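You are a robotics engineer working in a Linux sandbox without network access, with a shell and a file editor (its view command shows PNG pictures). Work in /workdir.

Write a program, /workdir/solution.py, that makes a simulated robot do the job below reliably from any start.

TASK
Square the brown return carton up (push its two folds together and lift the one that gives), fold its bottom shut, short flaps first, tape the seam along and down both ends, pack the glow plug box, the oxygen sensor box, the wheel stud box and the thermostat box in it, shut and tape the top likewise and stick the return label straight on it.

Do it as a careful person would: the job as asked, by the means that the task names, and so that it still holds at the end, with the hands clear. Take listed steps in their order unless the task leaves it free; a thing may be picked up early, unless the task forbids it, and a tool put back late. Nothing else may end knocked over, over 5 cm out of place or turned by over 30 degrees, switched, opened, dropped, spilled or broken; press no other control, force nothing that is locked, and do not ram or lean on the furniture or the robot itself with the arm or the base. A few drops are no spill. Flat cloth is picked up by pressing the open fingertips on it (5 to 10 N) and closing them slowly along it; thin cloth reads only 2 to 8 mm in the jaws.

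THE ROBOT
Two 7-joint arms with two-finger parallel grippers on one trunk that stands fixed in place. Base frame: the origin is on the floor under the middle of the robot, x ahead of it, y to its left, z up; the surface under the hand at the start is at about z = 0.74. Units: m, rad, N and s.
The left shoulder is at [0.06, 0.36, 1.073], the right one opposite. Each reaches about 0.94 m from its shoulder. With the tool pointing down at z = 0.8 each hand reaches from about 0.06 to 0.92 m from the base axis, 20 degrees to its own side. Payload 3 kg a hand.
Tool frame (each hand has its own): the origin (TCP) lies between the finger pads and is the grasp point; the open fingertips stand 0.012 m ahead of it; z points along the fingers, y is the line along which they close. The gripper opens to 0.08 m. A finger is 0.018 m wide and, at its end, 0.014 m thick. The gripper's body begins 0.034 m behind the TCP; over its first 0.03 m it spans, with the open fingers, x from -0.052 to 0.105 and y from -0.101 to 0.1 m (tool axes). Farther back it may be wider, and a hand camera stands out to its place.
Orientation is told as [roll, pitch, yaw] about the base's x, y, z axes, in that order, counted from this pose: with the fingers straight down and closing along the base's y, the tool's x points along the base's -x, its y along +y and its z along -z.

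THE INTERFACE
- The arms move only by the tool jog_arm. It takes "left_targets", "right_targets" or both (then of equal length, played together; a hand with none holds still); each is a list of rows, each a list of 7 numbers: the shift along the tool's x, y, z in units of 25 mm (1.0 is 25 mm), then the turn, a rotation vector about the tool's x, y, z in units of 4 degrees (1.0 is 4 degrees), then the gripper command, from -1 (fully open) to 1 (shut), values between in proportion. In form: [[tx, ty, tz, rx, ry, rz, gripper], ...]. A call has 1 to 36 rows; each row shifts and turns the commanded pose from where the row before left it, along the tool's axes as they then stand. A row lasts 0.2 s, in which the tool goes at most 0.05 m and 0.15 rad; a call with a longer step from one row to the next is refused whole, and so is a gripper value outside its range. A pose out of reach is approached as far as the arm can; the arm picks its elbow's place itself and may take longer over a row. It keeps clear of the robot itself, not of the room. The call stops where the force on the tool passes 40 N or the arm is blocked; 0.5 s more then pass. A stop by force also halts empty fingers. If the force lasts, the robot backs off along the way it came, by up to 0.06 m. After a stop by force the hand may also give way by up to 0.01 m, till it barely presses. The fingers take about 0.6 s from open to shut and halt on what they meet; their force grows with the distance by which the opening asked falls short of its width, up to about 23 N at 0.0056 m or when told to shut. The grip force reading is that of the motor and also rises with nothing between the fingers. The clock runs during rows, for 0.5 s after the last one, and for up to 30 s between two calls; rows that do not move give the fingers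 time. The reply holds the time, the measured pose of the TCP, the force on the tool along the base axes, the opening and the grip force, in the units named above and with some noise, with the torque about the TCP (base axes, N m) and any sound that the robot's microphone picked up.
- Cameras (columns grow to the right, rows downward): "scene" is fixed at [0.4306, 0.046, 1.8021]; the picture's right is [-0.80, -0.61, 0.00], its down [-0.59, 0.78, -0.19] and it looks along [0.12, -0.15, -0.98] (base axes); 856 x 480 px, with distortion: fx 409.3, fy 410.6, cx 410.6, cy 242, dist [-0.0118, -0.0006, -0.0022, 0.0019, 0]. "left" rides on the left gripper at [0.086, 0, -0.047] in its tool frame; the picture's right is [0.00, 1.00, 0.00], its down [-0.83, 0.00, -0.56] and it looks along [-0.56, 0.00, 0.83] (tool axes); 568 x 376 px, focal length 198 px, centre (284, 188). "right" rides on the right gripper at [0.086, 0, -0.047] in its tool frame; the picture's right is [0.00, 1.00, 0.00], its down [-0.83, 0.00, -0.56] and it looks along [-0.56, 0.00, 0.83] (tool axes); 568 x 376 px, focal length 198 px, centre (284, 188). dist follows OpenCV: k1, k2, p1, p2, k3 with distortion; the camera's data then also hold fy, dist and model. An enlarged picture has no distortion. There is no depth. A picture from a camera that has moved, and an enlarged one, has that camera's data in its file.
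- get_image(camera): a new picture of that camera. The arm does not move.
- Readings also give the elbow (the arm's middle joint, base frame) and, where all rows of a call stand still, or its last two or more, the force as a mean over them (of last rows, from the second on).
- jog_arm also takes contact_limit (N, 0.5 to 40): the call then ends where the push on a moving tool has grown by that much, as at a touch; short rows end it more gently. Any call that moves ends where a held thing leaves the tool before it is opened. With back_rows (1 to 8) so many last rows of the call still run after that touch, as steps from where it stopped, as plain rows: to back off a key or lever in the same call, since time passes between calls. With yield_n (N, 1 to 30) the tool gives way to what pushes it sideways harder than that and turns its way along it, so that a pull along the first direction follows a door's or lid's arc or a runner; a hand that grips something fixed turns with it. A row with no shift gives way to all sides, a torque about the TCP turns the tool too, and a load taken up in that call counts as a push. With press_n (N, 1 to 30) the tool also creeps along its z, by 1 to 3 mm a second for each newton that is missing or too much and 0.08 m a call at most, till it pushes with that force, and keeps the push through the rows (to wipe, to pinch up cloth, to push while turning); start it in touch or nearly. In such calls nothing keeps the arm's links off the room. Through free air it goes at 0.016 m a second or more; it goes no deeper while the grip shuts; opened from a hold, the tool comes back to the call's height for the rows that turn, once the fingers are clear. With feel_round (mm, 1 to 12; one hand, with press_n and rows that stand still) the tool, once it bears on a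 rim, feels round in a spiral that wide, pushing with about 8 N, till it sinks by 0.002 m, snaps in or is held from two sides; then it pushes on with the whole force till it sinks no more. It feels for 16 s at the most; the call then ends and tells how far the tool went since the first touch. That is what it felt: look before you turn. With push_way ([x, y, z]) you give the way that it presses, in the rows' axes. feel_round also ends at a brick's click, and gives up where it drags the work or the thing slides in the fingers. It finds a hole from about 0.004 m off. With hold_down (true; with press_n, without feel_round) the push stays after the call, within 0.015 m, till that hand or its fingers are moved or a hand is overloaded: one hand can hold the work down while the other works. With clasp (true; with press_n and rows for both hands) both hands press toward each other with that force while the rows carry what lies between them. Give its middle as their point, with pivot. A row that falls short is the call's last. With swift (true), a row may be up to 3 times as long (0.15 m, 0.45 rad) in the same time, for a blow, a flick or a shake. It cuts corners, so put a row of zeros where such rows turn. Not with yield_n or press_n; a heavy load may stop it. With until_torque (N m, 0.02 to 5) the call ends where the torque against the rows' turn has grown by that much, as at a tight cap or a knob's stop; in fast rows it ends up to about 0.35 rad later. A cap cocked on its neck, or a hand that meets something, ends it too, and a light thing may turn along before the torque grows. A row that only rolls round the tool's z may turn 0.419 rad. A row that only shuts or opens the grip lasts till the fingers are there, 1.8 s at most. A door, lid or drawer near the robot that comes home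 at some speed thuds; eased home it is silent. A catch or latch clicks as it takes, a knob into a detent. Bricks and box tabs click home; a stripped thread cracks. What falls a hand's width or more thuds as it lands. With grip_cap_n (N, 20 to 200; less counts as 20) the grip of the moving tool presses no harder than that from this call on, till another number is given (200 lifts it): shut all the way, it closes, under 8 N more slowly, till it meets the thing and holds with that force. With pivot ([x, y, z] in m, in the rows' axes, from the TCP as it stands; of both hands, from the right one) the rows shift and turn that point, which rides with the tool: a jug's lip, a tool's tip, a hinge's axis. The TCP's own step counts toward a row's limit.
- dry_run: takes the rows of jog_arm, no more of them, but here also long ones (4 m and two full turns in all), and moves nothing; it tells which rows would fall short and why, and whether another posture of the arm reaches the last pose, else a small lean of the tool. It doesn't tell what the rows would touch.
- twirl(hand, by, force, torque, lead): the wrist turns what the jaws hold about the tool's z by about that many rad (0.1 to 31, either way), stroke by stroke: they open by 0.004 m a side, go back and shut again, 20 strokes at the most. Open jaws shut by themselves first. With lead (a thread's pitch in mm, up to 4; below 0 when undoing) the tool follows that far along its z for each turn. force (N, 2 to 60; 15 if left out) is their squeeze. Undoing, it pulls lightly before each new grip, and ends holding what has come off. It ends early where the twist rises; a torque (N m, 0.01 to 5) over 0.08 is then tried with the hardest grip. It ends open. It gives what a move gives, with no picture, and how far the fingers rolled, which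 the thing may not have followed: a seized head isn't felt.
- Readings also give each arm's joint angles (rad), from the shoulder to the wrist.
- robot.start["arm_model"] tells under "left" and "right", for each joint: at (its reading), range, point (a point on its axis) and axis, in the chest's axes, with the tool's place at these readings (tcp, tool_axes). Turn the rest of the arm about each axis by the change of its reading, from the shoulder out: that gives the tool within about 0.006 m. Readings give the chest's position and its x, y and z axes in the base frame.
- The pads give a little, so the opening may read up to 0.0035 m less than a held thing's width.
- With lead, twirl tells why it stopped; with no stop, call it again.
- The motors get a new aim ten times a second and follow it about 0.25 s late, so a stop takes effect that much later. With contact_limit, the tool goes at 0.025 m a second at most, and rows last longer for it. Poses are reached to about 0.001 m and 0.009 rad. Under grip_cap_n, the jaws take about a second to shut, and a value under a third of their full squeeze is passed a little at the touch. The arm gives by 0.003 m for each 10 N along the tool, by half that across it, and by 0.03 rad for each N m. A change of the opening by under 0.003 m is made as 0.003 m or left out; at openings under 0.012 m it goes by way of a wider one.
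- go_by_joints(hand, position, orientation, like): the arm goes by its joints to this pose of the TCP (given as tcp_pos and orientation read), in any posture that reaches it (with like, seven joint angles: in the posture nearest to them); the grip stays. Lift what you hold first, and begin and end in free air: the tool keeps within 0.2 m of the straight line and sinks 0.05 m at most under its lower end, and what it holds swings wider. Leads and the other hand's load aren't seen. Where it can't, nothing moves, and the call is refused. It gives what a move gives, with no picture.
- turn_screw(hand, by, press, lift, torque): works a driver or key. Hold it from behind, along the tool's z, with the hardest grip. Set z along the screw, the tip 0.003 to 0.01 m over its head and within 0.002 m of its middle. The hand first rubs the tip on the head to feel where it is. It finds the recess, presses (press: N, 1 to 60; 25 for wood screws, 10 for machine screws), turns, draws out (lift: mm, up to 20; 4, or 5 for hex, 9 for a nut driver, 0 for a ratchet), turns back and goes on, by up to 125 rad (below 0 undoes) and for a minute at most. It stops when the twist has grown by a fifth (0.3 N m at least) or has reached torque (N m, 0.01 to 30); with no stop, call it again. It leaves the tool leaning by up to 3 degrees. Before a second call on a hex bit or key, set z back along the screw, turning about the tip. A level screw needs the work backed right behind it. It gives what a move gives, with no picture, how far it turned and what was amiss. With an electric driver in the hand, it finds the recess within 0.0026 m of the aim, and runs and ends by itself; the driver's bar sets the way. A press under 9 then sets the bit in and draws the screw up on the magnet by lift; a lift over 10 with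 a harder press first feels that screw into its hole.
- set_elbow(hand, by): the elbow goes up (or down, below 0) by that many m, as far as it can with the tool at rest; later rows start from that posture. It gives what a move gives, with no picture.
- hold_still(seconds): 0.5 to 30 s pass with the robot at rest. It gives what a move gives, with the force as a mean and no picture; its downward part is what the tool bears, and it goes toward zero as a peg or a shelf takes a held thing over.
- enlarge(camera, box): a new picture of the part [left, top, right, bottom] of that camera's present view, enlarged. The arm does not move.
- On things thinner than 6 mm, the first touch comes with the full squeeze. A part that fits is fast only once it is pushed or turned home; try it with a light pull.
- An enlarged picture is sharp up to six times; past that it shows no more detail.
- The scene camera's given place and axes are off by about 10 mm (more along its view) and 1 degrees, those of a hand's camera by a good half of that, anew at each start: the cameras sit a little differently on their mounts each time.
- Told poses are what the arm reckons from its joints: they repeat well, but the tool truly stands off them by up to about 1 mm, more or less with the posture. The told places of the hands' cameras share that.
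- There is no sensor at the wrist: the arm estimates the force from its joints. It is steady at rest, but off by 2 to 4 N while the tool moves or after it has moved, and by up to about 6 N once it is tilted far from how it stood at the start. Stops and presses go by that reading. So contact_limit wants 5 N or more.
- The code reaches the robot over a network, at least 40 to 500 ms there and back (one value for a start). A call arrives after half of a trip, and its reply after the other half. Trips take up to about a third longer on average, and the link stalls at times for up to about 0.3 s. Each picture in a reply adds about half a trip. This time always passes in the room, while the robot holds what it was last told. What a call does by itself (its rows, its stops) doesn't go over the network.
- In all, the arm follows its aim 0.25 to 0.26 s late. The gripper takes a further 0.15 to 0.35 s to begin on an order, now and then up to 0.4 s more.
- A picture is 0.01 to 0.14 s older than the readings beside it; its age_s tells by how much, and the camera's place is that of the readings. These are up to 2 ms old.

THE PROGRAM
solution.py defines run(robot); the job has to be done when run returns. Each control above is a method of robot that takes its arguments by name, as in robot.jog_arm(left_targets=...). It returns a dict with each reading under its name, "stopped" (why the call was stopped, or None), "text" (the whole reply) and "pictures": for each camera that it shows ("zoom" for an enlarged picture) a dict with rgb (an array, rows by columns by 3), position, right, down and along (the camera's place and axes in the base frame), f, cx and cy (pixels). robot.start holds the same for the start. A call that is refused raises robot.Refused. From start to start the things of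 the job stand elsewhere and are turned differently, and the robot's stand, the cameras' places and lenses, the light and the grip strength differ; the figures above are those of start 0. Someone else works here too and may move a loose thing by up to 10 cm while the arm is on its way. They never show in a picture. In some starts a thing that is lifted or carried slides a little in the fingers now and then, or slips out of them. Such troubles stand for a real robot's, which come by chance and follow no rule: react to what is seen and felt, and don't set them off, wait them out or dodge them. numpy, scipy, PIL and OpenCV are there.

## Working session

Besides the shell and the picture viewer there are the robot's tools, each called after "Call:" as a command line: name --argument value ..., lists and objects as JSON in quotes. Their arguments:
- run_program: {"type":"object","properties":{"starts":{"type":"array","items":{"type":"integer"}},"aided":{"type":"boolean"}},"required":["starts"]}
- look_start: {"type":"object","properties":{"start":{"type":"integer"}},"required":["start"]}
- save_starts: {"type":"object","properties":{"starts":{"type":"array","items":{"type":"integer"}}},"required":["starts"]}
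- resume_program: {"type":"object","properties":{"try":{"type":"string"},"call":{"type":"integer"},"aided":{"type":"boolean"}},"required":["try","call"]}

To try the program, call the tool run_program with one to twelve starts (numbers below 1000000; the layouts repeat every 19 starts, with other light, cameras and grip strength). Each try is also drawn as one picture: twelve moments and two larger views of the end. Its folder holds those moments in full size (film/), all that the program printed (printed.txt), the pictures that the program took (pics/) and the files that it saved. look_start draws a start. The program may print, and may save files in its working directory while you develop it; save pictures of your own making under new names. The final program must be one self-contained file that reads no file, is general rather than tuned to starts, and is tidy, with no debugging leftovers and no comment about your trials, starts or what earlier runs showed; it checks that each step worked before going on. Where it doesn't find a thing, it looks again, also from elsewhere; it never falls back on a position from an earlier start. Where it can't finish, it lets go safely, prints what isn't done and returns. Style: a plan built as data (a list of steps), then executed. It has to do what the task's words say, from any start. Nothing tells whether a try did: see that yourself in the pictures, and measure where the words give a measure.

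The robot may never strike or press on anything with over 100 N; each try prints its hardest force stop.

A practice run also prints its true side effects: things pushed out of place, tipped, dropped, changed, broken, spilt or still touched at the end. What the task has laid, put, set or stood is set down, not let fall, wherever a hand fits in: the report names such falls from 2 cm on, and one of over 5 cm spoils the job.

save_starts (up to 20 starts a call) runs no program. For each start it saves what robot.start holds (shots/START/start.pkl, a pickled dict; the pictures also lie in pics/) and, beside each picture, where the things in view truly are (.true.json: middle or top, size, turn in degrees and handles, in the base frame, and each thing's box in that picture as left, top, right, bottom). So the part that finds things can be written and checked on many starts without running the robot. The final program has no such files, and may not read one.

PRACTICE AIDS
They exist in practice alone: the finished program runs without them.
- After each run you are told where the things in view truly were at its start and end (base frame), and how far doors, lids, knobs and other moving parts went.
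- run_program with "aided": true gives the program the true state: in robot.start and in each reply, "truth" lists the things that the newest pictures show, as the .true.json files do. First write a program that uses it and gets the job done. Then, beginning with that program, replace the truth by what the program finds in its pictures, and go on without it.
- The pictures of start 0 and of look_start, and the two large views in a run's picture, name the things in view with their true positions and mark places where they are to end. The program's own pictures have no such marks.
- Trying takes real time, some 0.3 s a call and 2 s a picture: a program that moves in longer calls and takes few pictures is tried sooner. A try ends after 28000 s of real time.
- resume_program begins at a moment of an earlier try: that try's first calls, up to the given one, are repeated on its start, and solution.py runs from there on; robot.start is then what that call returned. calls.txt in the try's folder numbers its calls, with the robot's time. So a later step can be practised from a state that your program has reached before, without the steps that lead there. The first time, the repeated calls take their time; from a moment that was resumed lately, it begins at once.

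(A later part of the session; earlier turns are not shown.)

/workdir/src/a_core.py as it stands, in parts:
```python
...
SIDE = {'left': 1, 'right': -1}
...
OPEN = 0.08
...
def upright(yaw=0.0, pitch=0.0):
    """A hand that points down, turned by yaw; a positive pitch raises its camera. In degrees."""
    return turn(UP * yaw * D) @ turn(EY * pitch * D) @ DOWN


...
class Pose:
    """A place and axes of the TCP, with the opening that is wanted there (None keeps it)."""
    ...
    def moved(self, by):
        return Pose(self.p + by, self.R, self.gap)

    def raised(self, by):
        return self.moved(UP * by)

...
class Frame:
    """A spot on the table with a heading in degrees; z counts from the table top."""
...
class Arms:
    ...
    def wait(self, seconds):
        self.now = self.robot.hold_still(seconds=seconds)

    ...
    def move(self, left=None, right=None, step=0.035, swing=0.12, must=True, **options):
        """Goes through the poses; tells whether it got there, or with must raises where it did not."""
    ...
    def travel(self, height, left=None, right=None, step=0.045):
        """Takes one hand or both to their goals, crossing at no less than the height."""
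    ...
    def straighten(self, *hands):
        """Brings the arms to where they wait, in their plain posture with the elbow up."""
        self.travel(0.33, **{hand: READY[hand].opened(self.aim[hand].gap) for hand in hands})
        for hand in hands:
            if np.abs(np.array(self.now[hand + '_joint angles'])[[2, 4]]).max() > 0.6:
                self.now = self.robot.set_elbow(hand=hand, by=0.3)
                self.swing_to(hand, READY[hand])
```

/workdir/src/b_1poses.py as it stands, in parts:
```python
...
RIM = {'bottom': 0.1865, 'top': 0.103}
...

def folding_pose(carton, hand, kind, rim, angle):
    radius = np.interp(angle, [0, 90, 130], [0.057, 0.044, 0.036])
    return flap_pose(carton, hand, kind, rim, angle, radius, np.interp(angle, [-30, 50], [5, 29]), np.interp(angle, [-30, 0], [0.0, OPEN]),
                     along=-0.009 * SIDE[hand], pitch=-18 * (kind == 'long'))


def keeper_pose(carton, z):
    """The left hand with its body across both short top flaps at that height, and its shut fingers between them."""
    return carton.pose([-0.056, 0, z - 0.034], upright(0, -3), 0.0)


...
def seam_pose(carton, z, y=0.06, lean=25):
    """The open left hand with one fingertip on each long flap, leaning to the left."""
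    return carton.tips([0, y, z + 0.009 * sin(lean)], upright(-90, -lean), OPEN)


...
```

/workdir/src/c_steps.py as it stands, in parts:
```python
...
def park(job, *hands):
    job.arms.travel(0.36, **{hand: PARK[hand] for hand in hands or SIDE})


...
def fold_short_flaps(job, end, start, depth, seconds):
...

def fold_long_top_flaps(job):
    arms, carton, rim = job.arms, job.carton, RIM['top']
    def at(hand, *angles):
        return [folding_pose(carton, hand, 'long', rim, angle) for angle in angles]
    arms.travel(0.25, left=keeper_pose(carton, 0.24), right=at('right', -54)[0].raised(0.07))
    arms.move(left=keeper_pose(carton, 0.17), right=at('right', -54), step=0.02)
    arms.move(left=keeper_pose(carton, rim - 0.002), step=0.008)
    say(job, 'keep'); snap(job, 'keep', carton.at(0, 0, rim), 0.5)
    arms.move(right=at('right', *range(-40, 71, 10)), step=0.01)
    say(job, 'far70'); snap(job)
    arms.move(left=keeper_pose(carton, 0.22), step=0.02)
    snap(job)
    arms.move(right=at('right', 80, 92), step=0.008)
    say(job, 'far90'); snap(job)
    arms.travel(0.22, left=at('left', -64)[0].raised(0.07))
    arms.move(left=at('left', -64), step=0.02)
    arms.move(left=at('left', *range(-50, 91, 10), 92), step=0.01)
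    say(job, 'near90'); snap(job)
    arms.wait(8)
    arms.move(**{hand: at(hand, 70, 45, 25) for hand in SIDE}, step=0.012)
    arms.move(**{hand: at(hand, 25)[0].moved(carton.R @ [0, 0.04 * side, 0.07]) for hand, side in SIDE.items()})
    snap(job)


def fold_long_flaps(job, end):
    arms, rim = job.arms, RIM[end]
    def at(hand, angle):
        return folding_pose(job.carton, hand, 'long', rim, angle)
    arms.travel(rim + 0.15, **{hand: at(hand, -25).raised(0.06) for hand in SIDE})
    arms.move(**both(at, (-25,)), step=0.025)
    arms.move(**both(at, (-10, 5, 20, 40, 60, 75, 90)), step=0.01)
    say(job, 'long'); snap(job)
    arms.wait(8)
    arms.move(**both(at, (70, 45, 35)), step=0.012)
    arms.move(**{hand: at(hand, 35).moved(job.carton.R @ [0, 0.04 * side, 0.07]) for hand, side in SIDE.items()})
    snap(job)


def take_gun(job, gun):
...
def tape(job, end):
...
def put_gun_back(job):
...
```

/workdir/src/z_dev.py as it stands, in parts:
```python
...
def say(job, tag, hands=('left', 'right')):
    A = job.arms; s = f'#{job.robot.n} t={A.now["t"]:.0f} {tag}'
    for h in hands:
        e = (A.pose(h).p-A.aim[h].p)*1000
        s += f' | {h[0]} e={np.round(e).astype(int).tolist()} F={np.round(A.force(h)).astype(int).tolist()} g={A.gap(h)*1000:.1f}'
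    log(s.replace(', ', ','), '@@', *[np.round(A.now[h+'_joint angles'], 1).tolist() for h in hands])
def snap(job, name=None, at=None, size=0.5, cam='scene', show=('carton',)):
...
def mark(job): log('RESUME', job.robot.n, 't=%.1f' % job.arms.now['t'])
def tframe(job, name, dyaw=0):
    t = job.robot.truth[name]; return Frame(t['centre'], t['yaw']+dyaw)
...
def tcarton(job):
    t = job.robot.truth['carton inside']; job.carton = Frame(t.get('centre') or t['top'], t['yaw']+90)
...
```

```bash
cd /workdir && ./dev/L | cut -c1-200; ./dev/M 2 700 keep folded 2>/dev/null
```

```text
#5 t=507 short | l e=[-1,-1,3] F=[2,-6,6] g=79.9 | r e=[-1,3,1] F=[-2,5,3] g=79.9
#6   S  bbf=90 carton=[82,-1,53]/-81/90 fbf=90 lbf=90 ltf=103 lw=91 rbf=90 rtf=107
#10   S  btf=-52 carton=[82,-1,53]/-81/90 ftf=-41 lbf=90 ltf=58 lw=91 rbf=90 rtf=60
RESUME 10 t=512.8
#11   !dry_run left hand would fall short: row 5 (row 5: the arm would meet the other arm; short by 0.02 m and 0.052 rad; another posture of the arm reaches the last pose)
#17 t=523 keep | l e=[-1,1,3] F=[0,-1,7] g=0.0 | r e=[-1,1,0] F=[-1,1,0] g=0.0
#19   S keep bbf=90 btf=-81 carton=[82,-1,53]/-81/90 fbf=90 ftf=-41 lbf=90 ltf=88 rbf=90 rtf=88
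#20 t=528 far70 | l e=[0,1,2] F=[0,0,4] g=0.0 | r e=[-1,1,4] F=[-1,0,8] g=79.9
#21   S  bbf=90 btf=-81 carton=[82,-1,52]/-81/90 fbf=90 ftf=60 lbf=90 ltf=88 lw=91 rbf=90 rtf=88
#23   S  bbf=90 btf=-53 carton=[82,-1,52]/-81/90 fbf=90 ftf=60 lbf=90 ltf=88 lw=91 rbf=90 rtf=88
#24 t=532 far90 | l e=[-1,1,-1] F=[0,0,-1] g=0.0 | r e=[-3,1,4] F=[-7,-1,9] g=79.9
#25   S  bbf=90 btf=-53 carton=[82,-1,52]/-81/90 fbf=90 ftf=83 lbf=90 ltf=89 lw=91 rbf=90 rtf=89
#29 t=542 near90 | l e=[3,1,7] F=[1,0,16] g=79.9 | r e=[0,0,2] F=[3,-1,3] g=79.9
#30   S  bbf=90 btf=55 carton=[117,-1,53]/-80/90 fbf=90 ftf=88 lbf=90 ltf=90 lw=91 rbf=90 rtf=90
#34   S  bbf=90 btf=16 carton=[120,-2,53]/-80/90 fbf=90 ftf=50 ltf=87 lw=91 rbf=90 rtf=88
RESUME 36 t=560.5
#38   S folded carton=[120,-2,53]/-80/90
#41   !jog_arm stopped in row 11 (left hand): the force on the tool passed its limit at 48 N (the readings are from after the stop); the commanded pose is now the measured one
Traceback (most recent call last):
  File "solution.py", line 725, in dev_run
    try: script(job)
         ~~~~~~^^^^^
  File "solution.py", line 749, in script
    job.arms.move(left=seam_pose(job.carton, z), step=0.008); say(job, f'hold {z}', ['left']); snap(job)
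    ~~~~~~~~~~~~~^^^^^^^^^^^^^^^^^^^^^^^^^^^^^^^^^^^^^^^^^^^
  File "solution.py", line 188, in move
    raise Trouble('a move was cut short: ' + why)
<run_path>.Trouble: a move was cut short: stopped in row 11 (left hand): the force on the tool passed its limit at 48 N (the readings are from after the stop); the commanded pose is now the measured o

END 41
offset 272 (063_start12)
```

```bash
cd /workdir && python3 - <<'E'
p='src/b_1poses.py'; s=open(p).read()
s=s.replace("def folding_pose(carton, hand, kind, rim, angle):","def folding_pose(carton, hand, kind, rim, angle, aside=-0.009):").replace("""np.interp(angle, [-30, 0], [0.0, OPEN]),
                     along=-0.009 * SIDE[hand]""","""np.interp(angle, [-30, 0], [0.0, OPEN]),
                     along=aside * SIDE[hand]""")
open(p,'w').write(s)
p='src/c_steps.py'; s=open(p).read()
a=s.index("def fold_long_top_flaps"); b=s.index("def fold_long_flaps")
s=s[:a]+'''def fold_long_top_flaps(job):
    arms, carton, rim = job.arms, job.carton, RIM['top']
    def at(hand, *angles):
        return [folding_pose(carton, hand, 'long', rim, angle, {'left': 0.0, 'right': 0.04}[hand]) for angle in angles]
    arms.travel(0.25, left=keeper_pose(carton, 0.24), right=at('right', -54)[0].moved(carton.R @ [0, -0.1, 0.1]))
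    arms.move(left=keeper_pose(carton, 0.17), step=0.02)
    arms.move(left=keeper_pose(carton, rim - 0.004), step=0.008)
    arms.move(right=[at('right', -54)[0].raised(0.05)] + at('right', -54), step=0.02)
    say(job, 'keep'); snap(job)
    arms.move(right=at('right', *range(-40, 81, 10)), step=0.01)
    say(job, 'far70'); snap(job)
    arms.move(left=[keeper_pose(carton, 0.19), keeper_pose(carton, 0.25).moved(carton.R @ [-0.03, 0.08, 0])], step=0.02)
    arms.move(right=at('right', 90) + [at('right', 90)[0].raised(-0.01)], step=0.006)
    say(job, 'far90'); snap(job)
    arms.travel(0.22, left=at('left', -64)[0].raised(0.07))
    arms.move(left=at('left', -64), step=0.02)
    for angles in (range(-50, 1, 10), range(10, 41, 10), range(50, 101, 10)):
        arms.move(left=at('left', *angles), step=0.01)
        say(job, 'near'); snap(job)
    arms.wait(6)
    arms.move(**{hand: at(hand, 70, 45, 25) for hand in SIDE}, step=0.012)
    arms.move(**{hand: at(hand, 25)[0].moved(carton.R @ [0, 0.04 * side, 0.07]) for hand, side in SIDE.items()})
    snap(job)


'''+s[b:]
open(p,'w').write(s)
E
cat > src/t2.py <<'E'
def script(job):
    job.station = job.carton = Frame([0.596, -0.182], 9)
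    fold_short_flaps(job, 'top', -58, 108, 1); mark(job)
    fold_long_top_flaps(job); park(job); mark(job)
    snap(job, 'folded', job.carton.at(0, 0, 0.1), 0.5, show=('gun', 'carton', 'inside')); tcarton(job)
    job.arms.travel(0.25, left=seam_pose(job.carton, 0.2)); 
    for z in (0.115, 0.108, 0.104, 0.1, 0.096):
        job.arms.move(left=seam_pose(job.carton, z), step=0.008); say(job, f'hold {z}', ['left']); snap(job)
E
cd src && ./B t2.py
```

```text
(no output)
```

Call:
resume_program --try "062_start12" --call 272 --aided true

```text
start 12: the program ran to its end; ended at 573 s after 50 calls; force stops 0; side effects: pr carton back top is still touched; pr carton front top is still touched; pr studs was dropped, not set down; wheel stud box was let fall 25 cm into its place; picture: runs/064_start12/film.png
truly, at the start (base frame, m): brown return carton middle [0.596, -0.26, 0.742], turned -98.0 degrees; glow plug box middle [0.579, 0.056, 0.754], turned -21.0 degrees; brown return carton inside top [0.552, -0.253, 0.828], turned -98.0 degrees; oxygen sensor box middle [0.533, 0.187, 0.762], turned 28.0 degrees; wheel stud box middle [0.679, -0.04, 0.76], turned 98.0 degrees; thermostat box middle [0.667, 0.234, 0.765], turned -20.0 degrees; return label middle [0.792, 0.004, 0.815], turned -116.0 degrees; brown return carton left wall middle [0.601, -0.225, 0.749], turned to 2.0 degrees (shut 90.0, open 0.0); brown return carton left bottom flap middle [0.512, -0.212, 0.749], turned to 0.0 degrees (shut 90.0, open 0.0); brown return carton front bottom flap middle [0.503, -0.246, 0.742], turned to 0.0 degrees (shut 90.0, open 0.0); brown return carton back wall middle [0.571, -0.428, 0.752], turned to 178.0 degrees (shut 90.0, open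 0.0); brown return carton back bottom flap middle [0.479, -0.414, 0.752], turned to 0.0 degrees (shut 90.0, open 0.0); brown return carton left top flap middle [0.69, -0.238, 0.749], turned to 0.0 degrees (shut 90.0, open 0.0); brown return carton front top flap middle [0.689, -0.274, 0.742], turned to 0.0 degrees (shut 90.0, open 0.0); brown return carton back top flap middle [0.664, -0.442, 0.752], turned to 0.0 degrees (shut 90.0, open 0.0); label feeder middle [0.815, -0.007, 0.777], turned -116.0 degrees
truly, at the end (base frame, m): brown return carton middle [0.682, -0.169, 0.792], turned -80.0 degrees; glow plug box middle [0.594, -0.107, 0.761], turned -171.0 degrees; oxygen sensor box middle [0.606, -0.253, 0.77], turned 15.0 degrees; wheel stud box middle [0.567, -0.19, 0.763], turned -172.0 degrees; thermostat box middle [0.667, 0.239, 0.765], turned -18.0 degrees; return label middle [0.792, 0.004, 0.815], turned -116.0 degrees; brown return carton left top flap middle [0.583, -0.105, 0.839], turned to 89.9 degrees (shut 90.0, open 0.0); brown return carton back top flap middle [0.553, -0.188, 0.843], turned to 90.1 degrees (shut 90.0, open 0.0); brown return carton front top flap middle [0.64, -0.176, 0.843], turned to 89.6 degrees (shut 90.0, open 0.0); brown return carton left wall middle [0.576, -0.062, 0.792], turned to 90.8 degrees (shut 90.0, open 0.0); brown return carton left bottom flap middle [0.583, -0.105, 0.745], turned to 89.7 degrees (shut 90.0, open 0.0); brown return carton back wall middle [0.511, -0.196, 0.792], turned to 89.2 degrees (shut 90.0, open 0.0); brown return carton back bottom flap middle [0.553, -0.188, 0.742], turned to 90.0 degrees (shut 90.0, open 0.0); brown return carton front bottom flap middle [0.64, -0.176, 0.742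], turned to 90.0 degrees (shut 90.0, open 0.0); brown return carton right top flap middle [0.61, -0.26, 0.839], turned to 89.9 degrees (shut 90.0, open 0.0); brown return carton right bottom flap middle [0.61, -0.26, 0.745], turned to 89.7 degrees (shut 90.0, open 0.0)
truly, parts that move: brown return carton left wall turns from 90 (shut) to 0 (open) degrees: 2 at the start, 2 to 90.8 on the way, 90.8 at the end; brown return carton left bottom flap turns from 90 (shut) to 0 (open) degrees: 0 at the start, 0 to 89.7 on the way, 89.7 at the end; brown return carton front bottom flap turns from 90 (shut) to 0 (open) degrees: 0 at the start, 0 to 90 on the way, 90 at the end; brown return carton back wall turns from 90 (shut) to 0 (open) degrees: 178 at the start, 89.2 to 178 on the way, 89.2 at the end; brown return carton back bottom flap turns from 90 (shut) to 0 (open) degrees: 0 at the start, 0 to 90 on the way, 90 at the end; brown return carton left top flap turns from 90 (shut) to 0 (open) degrees: 0 at the start, -45.3 to 99.9 on the way, 89.9 at the end; brown return carton front top flap turns from 90 (shut) to 0 (open) degrees: 0 at the start, -41.5 to 90.3 on the way, 89.6 at the end; brown return carton back top flap turns from 90 (shut) to 0 (open) degrees: 0 at the start, -82.6 to 90.3 on the way, 90.1 at the end
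```

```bash
cd /workdir && ./dev/L | cut -c1-200; ./dev/M 1 700 folded 2>/dev/null
```

```text
#5 t=507 short | l e=[-1,-2,3] F=[0,-4,6] g=79.9 | r e=[0,4,2] F=[-1,6,4] g=79.9
#6   S  bbf=90 carton=[86,0,53]/-81/90 fbf=90 lbf=90 ltf=100 lw=91 rbf=90 rtf=102
#10   S  btf=-52 carton=[86,0,53]/-81/90 ftf=-41 lbf=90 ltf=54 lw=91 rbf=90 rtf=55
RESUME 10 t=512.5
#15 t=523 keep | l e=[0,-1,2] F=[-1,-3,5] g=0.0 | r e=[0,0,0] F=[0,0,0] g=0.0
#16   S  bbf=90 btf=-82 carton=[86,0,53]/-81/90 fbf=90 ftf=-41 lbf=90 ltf=89 rbf=90 rtf=89
#17 t=528 far70 | l e=[0,-1,3] F=[-1,-2,6] g=0.0 | r e=[-1,0,4] F=[-2,-1,9] g=79.9
#18   S  bbf=90 btf=-83 carton=[86,0,52]/-81/90 fbf=90 ftf=72 lbf=90 ltf=89 rbf=90 rtf=89
#20 t=532 far90 | l e=[-1,0,0] F=[0,-1,-1] g=0.0 | r e=[-1,0,8] F=[-9,0,16] g=80.2
#21   S  bbf=90 btf=-53 carton=[86,0,52]/-81/90 fbf=90 ftf=90 lbf=90 ltf=90 rbf=90 rtf=90
#25 t=540 near | l e=[0,0,-1] F=[-2,-2,0] g=79.6 | r e=[0,0,8] F=[-2,-1,17] g=79.9
#26   S  bbf=90 carton=[87,-1,52]/-80/90 fbf=90 ftf=90 ltf=90 rbf=90 rtf=90
#27 t=543 near | l e=[-1,0,0] F=[-4,-2,2] g=79.6 | r e=[0,0,8] F=[-2,0,18] g=79.9
#28   S  bbf=90 btf=37 carton=[87,-1,52]/-80/90 fbf=90 ftf=90 ltf=90 rbf=90 rtf=90
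#29 t=545 near | l e=[4,1,4] F=[4,1,10] g=79.9 | r e=[0,0,8] F=[-2,-1,18] g=79.9
#30   S  bbf=90 btf=90 carton=[87,-1,52]/-80/90 fbf=90 ftf=90 ltf=90 rbf=90 rtf=90
#34   S  bbf=90 btf=50 carton=[87,-1,52]/-80/90 ftf=52 ltf=88 lw=91 rbf=90 rtf=88
RESUME 36 t=561.3
#38   S folded carton=[87,-1,52]/-80/90 inside=[1,-1,8]/-80/
#41 t=570 hold 0.115 | l e=[1,0,4] F=[-1,-1,8] g=79.6
#42   S  bbf=90 btf=73 carton=[86,-1,52]/-80/90 fbf=90 ftf=72 lbf=90 ltf=89 lw=91 rbf=90 rtf=89
#43 t=570 hold 0.108 | l e=[1,1,4] F=[-2,-2,9] g=79.2
#44   S  bbf=90 btf=81 carton=[86,-1,52]/-80/90 fbf=90 ftf=80 lbf=90 ltf=89 lw=91 rbf=90 rtf=89
#45 t=571 hold 0.104 | l e=[1,0,4] F=[-1,-1,11] g=78.9
#46   S  bbf=90 btf=85 carton=[86,-1,52]/-80/90 fbf=90 ftf=84 lbf=90 ltf=90 lw=91 rbf=90 rtf=90
#47 t=572 hold 0.1 | l e=[1,0,5] F=[-3,0,11] g=78.5
#48   S  bbf=90 btf=89 carton=[86,-1,52]/-80/90 fbf=90 ftf=88 lbf=90 ltf=90 lw=91 rbf=90 rtf=90
#49 t=573 hold 0.096 | l e=[2,1,8] F=[-4,1,15] g=78.5
#50   S  bbf=90 btf=90 carton=[86,-1,52]/-80/90 fbf=90 ftf=90 lbf=90 ltf=90 lw=91 rbf=90 rtf=90
END 50
offset 272 (064_start12)
```

```bash
cd /workdir
cat dev/e14.py; python3 - <<'E'
import json,glob
for f in glob.glob('/workdir/shots/12/pics/*.true.json'):
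    for t in json.load(open(f))['things']:
        if 'gun' in t['name'] or 'label' in t['name']: print(t)
E
cat > src/t2.py <<'E'
def script(job):
    job.station = job.carton = Frame([0.596, -0.182], 10)
    job.arms.move(right=Pose([0.55, -0.6, 1.0], upright(), OPEN)); snap(job, cam='right', show=('gun',))
    take_gun(job, tframe(job, 'red tape gun')); mark(job)
    tape(job, 'top'); put_gun_back(job); job.arms.straighten('left', 'right'); park(job); mark(job)
    snap(job, 'taped', job.carton.at(0, 0, 0.1), 0.4, show=('gun', 'carton', 'label'))
E
cd src && ./B t2.py
```

```text
def lab_pose(L, x, z, tilt, g=None, y=0):
    R = L.R@frame([np.cos(tilt*D), 0, -np.sin(tilt*D)], [np.sin(tilt*D), 0, np.cos(tilt*D)])
    return (L.p(x, y, z) - R[:, 2]*0.012, R, g)
def lab(b, name, at, size=0.2):
    zoom_at(b, 'right', name, at, size)
    log(name, [t for t in b.reply['truth'] if 'label' in t['name']])
def run(robot):
    b = Bot(robot)
    L = Fr([0.705, 0.145], 0); at = L.p(-0.03, 0, 0.085)
    b.go(left=[lab_pose(L, -0.10, 0.2, 40, 0.4), lab_pose(L, -0.07, 0.082, 40)], tag='pre')
    b.go(left=lab_pose(L, -0.040, 0.075, 40), step=0.008, tag='in'); lab(b, 'a1', at, 0.14)
    b.go(left=lab_pose(L, -0.040, 0.075, 40, 1), tag='shut'); lab(b, 'a2', at, 0.14)
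    b.go(left=lab_pose(L, -0.050, 0.095, 40, 1), step=0.004, tag='lift'); lab(b, 'a3', at, 0.14)
    b.go(left=lab_pose(L, -0.06, 0.13, 40, 1), step=0.006, tag='lift'); lab(b, 'a4', at+[0, 0, 0.02], 0.14)
    b.go(left=lab_pose(L, -0.06, 0.19, 40, 1), step=0.006, tag='lift'); lab(b, 'a5', at+[0, 0, 0.06], 0.16)
    b.pic('left', 'a6')
    log('RESUME', b.n)
{'name': 'return label', 'centre': [0.792, 0.004, 0.815], 'size': [0.076, 0.114, 0.0], 'yaw': -116.0, 'tilt': 0, 'foot_top_z': [0.814, 0.816], 'box': [273, 216, 319, 267]}
{'name': 'label feeder', 'centre': [0.815, -0.007, 0.777], 'size': [0.12, 0.118, 0.075], 'yaw': -116.0, 'tilt': 0, 'foot_top_z': [0.74, 0.815], 'box': [261, 204, 326, 267]}
{'name': 'return label', 'centre': [0.792, 0.004, 0.815], 'size': [0.076, 0.114, 0.0], 'yaw': -116.0, 'tilt': 0, 'foot_top_z': [0.814, 0.816], 'box': [387, 213, 453, 257]}
{'name': 'label feeder', 'centre': [0.815, -0.007, 0.777], 'size': [0.12, 0.118, 0.075], 'yaw': -116.0, 'tilt': 0, 'foot_top_z': [0.74, 0.815], 'box': [362, 200, 447, 265]}
{'name': 'return label', 'centre': [0.792, 0.004, 0.815], 'size': [0.076, 0.114, 0.0], 'yaw': -116.0, 'tilt': 0, 'foot_top_z': [0.814, 0.816], 'box': [179, 200, 225, 245]}
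{'name': 'label feeder', 'centre': [0.815, -0.007, 0.777], 'size': [0.12, 0.118, 0.075], 'yaw': -116.0, 'tilt': 0, 'foot_top_z': [0.74, 0.815], 'box': [169, 189, 237, 254]}
```

Call:
resume_program --try "064_start12" --call 310 --aided true

```text
start 12: the program ran to its end; ended at 632 s after 28 calls; force stops 0; side effects: pr gun is still touched; pr studs was dropped, not set down; wheel stud box was let fall 25 cm into its place; picture: runs/065_start12/film.png
truly, at the start (base frame, m): brown return carton middle [0.596, -0.26, 0.742], turned -98.0 degrees; glow plug box middle [0.579, 0.056, 0.754], turned -21.0 degrees; brown return carton inside top [0.552, -0.253, 0.828], turned -98.0 degrees; oxygen sensor box middle [0.533, 0.187, 0.762], turned 28.0 degrees; wheel stud box middle [0.679, -0.04, 0.76], turned 98.0 degrees; thermostat box middle [0.667, 0.234, 0.765], turned -20.0 degrees; return label middle [0.792, 0.004, 0.815], turned -116.0 degrees; brown return carton left wall middle [0.601, -0.225, 0.749], turned to 2.0 degrees (shut 90.0, open 0.0); brown return carton left bottom flap middle [0.512, -0.212, 0.749], turned to 0.0 degrees (shut 90.0, open 0.0); brown return carton front bottom flap middle [0.503, -0.246, 0.742], turned to 0.0 degrees (shut 90.0, open 0.0); brown return carton back wall middle [0.571, -0.428, 0.752], turned to 178.0 degrees (shut 90.0, open 0.0); brown return carton back bottom flap middle [0.479, -0.414, 0.752], turned to 0.0 degrees (shut 90.0, open 0.0); brown return carton left top flap middle [0.69, -0.238, 0.749], turned to 0.0 degrees (shut 90.0, open 0.0); brown return carton front top flap middle [0.689, -0.274, 0.742], turned to 0.0 degrees (shut 90.0, open 0.0); brown return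 carton back top flap middle [0.664, -0.442, 0.752], turned to 0.0 degrees (shut 90.0, open 0.0); label feeder middle [0.815, -0.007, 0.777], turned -116.0 degrees
truly, at the end (base frame, m): brown return carton middle [0.682, -0.169, 0.792], turned -80.0 degrees; glow plug box middle [0.594, -0.107, 0.761], turned -171.0 degrees; oxygen sensor box middle [0.606, -0.253, 0.77], turned 15.0 degrees; wheel stud box middle [0.567, -0.19, 0.763], turned -172.0 degrees; thermostat box middle [0.667, 0.239, 0.765], turned -18.0 degrees; return label middle [0.792, 0.004, 0.815], turned -116.0 degrees; red tape gun middle [0.557, 0.045, 0.959], turned -80.0 degrees; brown return carton left wall middle [0.576, -0.062, 0.792], turned to 90.7 degrees (shut 90.0, open 0.0); brown return carton left top flap middle [0.583, -0.105, 0.839], turned to 90.0 degrees (shut 90.0, open 0.0); brown return carton left bottom flap middle [0.583, -0.105, 0.745], turned to 89.7 degrees (shut 90.0, open 0.0); brown return carton back top flap middle [0.553, -0.188, 0.843], turned to 90.3 degrees (shut 90.0, open 0.0); brown return carton front top flap middle [0.64, -0.176, 0.843], turned to 90.3 degrees (shut 90.0, open 0.0); brown return carton back wall middle [0.511, -0.196, 0.792], turned to 89.3 degrees (shut 90.0, open 0.0); label feeder middle [0.815, -0.007, 0.777], turned -116.0 degrees; brown return carton back bottom flap middle [0.553, -0.188, 0.742], turned to 90.0 degrees (shut 90.0, open 0.0); brown return carton front bottom flap middle [0.64, -0.176, 0.742], turned to 90.0 degrees (shut 90.0, open 0.0)
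truly, parts that move: brown return carton left wall turns from 90 (shut) to 0 (open) degrees: 2 at the start, 2 to 90.8 on the way, 90.7 at the end; brown return carton left bottom flap turns from 90 (shut) to 0 (open) degrees: 0 at the start, 0 to 89.7 on the way, 89.7 at the end; brown return carton front bottom flap turns from 90 (shut) to 0 (open) degrees: 0 at the start, 0 to 90 on the way, 90 at the end; brown return carton back wall turns from 90 (shut) to 0 (open) degrees: 178 at the start, 89.2 to 178 on the way, 89.3 at the end; brown return carton back bottom flap turns from 90 (shut) to 0 (open) degrees: 0 at the start, 0 to 90 on the way, 90 at the end; brown return carton left top flap turns from 90 (shut) to 0 (open) degrees: 0 at the start, -45.3 to 99.9 on the way, 90 at the end; brown return carton front top flap turns from 90 (shut) to 0 (open) degrees: 0 at the start, -41.5 to 90.3 on the way, 90.3 at the end; brown return carton back top flap turns from 90 (shut) to 0 (open) degrees: 0 at the start, -82.6 to 90.3 on the way, 90.3 at the end
```

```bash
cd /workdir && ./dev/L | cut -c1-200; ./dev/M 2 700 pin taped 2>/dev/null
```

```text
#3   S  red=[84,-438,29]/29/0
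#8 t=573 gun | r e=[0,-2,0] F=[-2,1,-6] g=22.1
RESUME 9 t=575.5
#12 t=584 hold | l e=[2,0,8] F=[-2,1,15] g=78.5
#13   S  bbf=90 btf=90 carton=[87,-2,52]/-80/90 fbf=90 ftf=89 lbf=90 ltf=90 lw=91 rtf=90
   REFUSED go_by_joints it found no way there; nothing moved
#15   S  red=[2,-314,338]/99/91
RESUME 15 t=591.4
#16 t=595 [-0.148,0.061,-50.0] rips=0 | r e=[0,0,0] F=[-1,4,-7] g=22.1
#17   !jog_arm heard: rip
#17 t=596 [-0.13,0.061,-50.0] rips=1 | r e=[0,-4,1] F=[0,-2,-7] g=22.1
#18   !jog_arm heard: rip
#18 t=598 [-0.13,0.097,-50.0] rips=1 | r e=[0,-2,0] F=[1,1,-7] g=22.4
#19   !jog_arm heard: rip
#20 t=608 [-0.117,0.119,10.0] rips=1 | r e=[-1,-1,0] F=[0,2,-7] g=22.1
#21   !jog_arm heard: rip, rip
#21 t=612 [-0.01,0.11,10.0] rips=2 | r e=[-1,0,7] F=[-1,1,11] g=23.1
#25   S  bbf=90 btf=90 carton=[87,-2,52]/-80/90 fbf=90 ftf=90 ltf=90 lw=91 rtf=90
#26   !jog_arm heard: rip, rip, rip, rip
#26 t=624 [0.117,0.11,10.0] rips=4 | r e=[-1,-1,7] F=[-1,-1,15] g=23.1
#27   !jog_arm right hand out of reach, approached as far as the arm can: row 36 (row 36: joint 5, 6 at its end (1 is at the shoulder); short by 0.007 m and 0.035 rad)
594, in tape
    roll((0.120, top + 0.004, 10), (wall - 0.002, top + 0.002, 40), (wall + 0.005, rim + 0.002, 70))
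    ~~~~^^^^^^^^^^^^^^^^^^^^^^^^^^^^^^^^^^^^^^^^^^^^^^^^^^^^^^^^^^^^^^^^^^^^^^^^^^^^^^^^^^^^^^^^^^^^
  File "solution.py", line 578, in roll
    arms.move(right=[gun_pose(carton, *w) for w in way], step=step, swing=0.07)
    ~~~~~~~~~^^^^^^^^^^^^^^^^^^^^^^^^^^^^^^^^^^^^^^^^^^^^^^^^^^^^^^^^^^^^^^^^^^
  File "solution.py", line 188, in move
    raise Trouble('a move was cut short: ' + why)
<run_path>.Trouble: a move was cut short: right hand out of reach, approached as far as the arm can: row 36 (row 36: joint 5, 6 at its end (1 is at the shoulder); short by 0.007 m and 0.035 rad)

END 27
offset 310 (065_start12)
missing pin.png
missing taped.png
```

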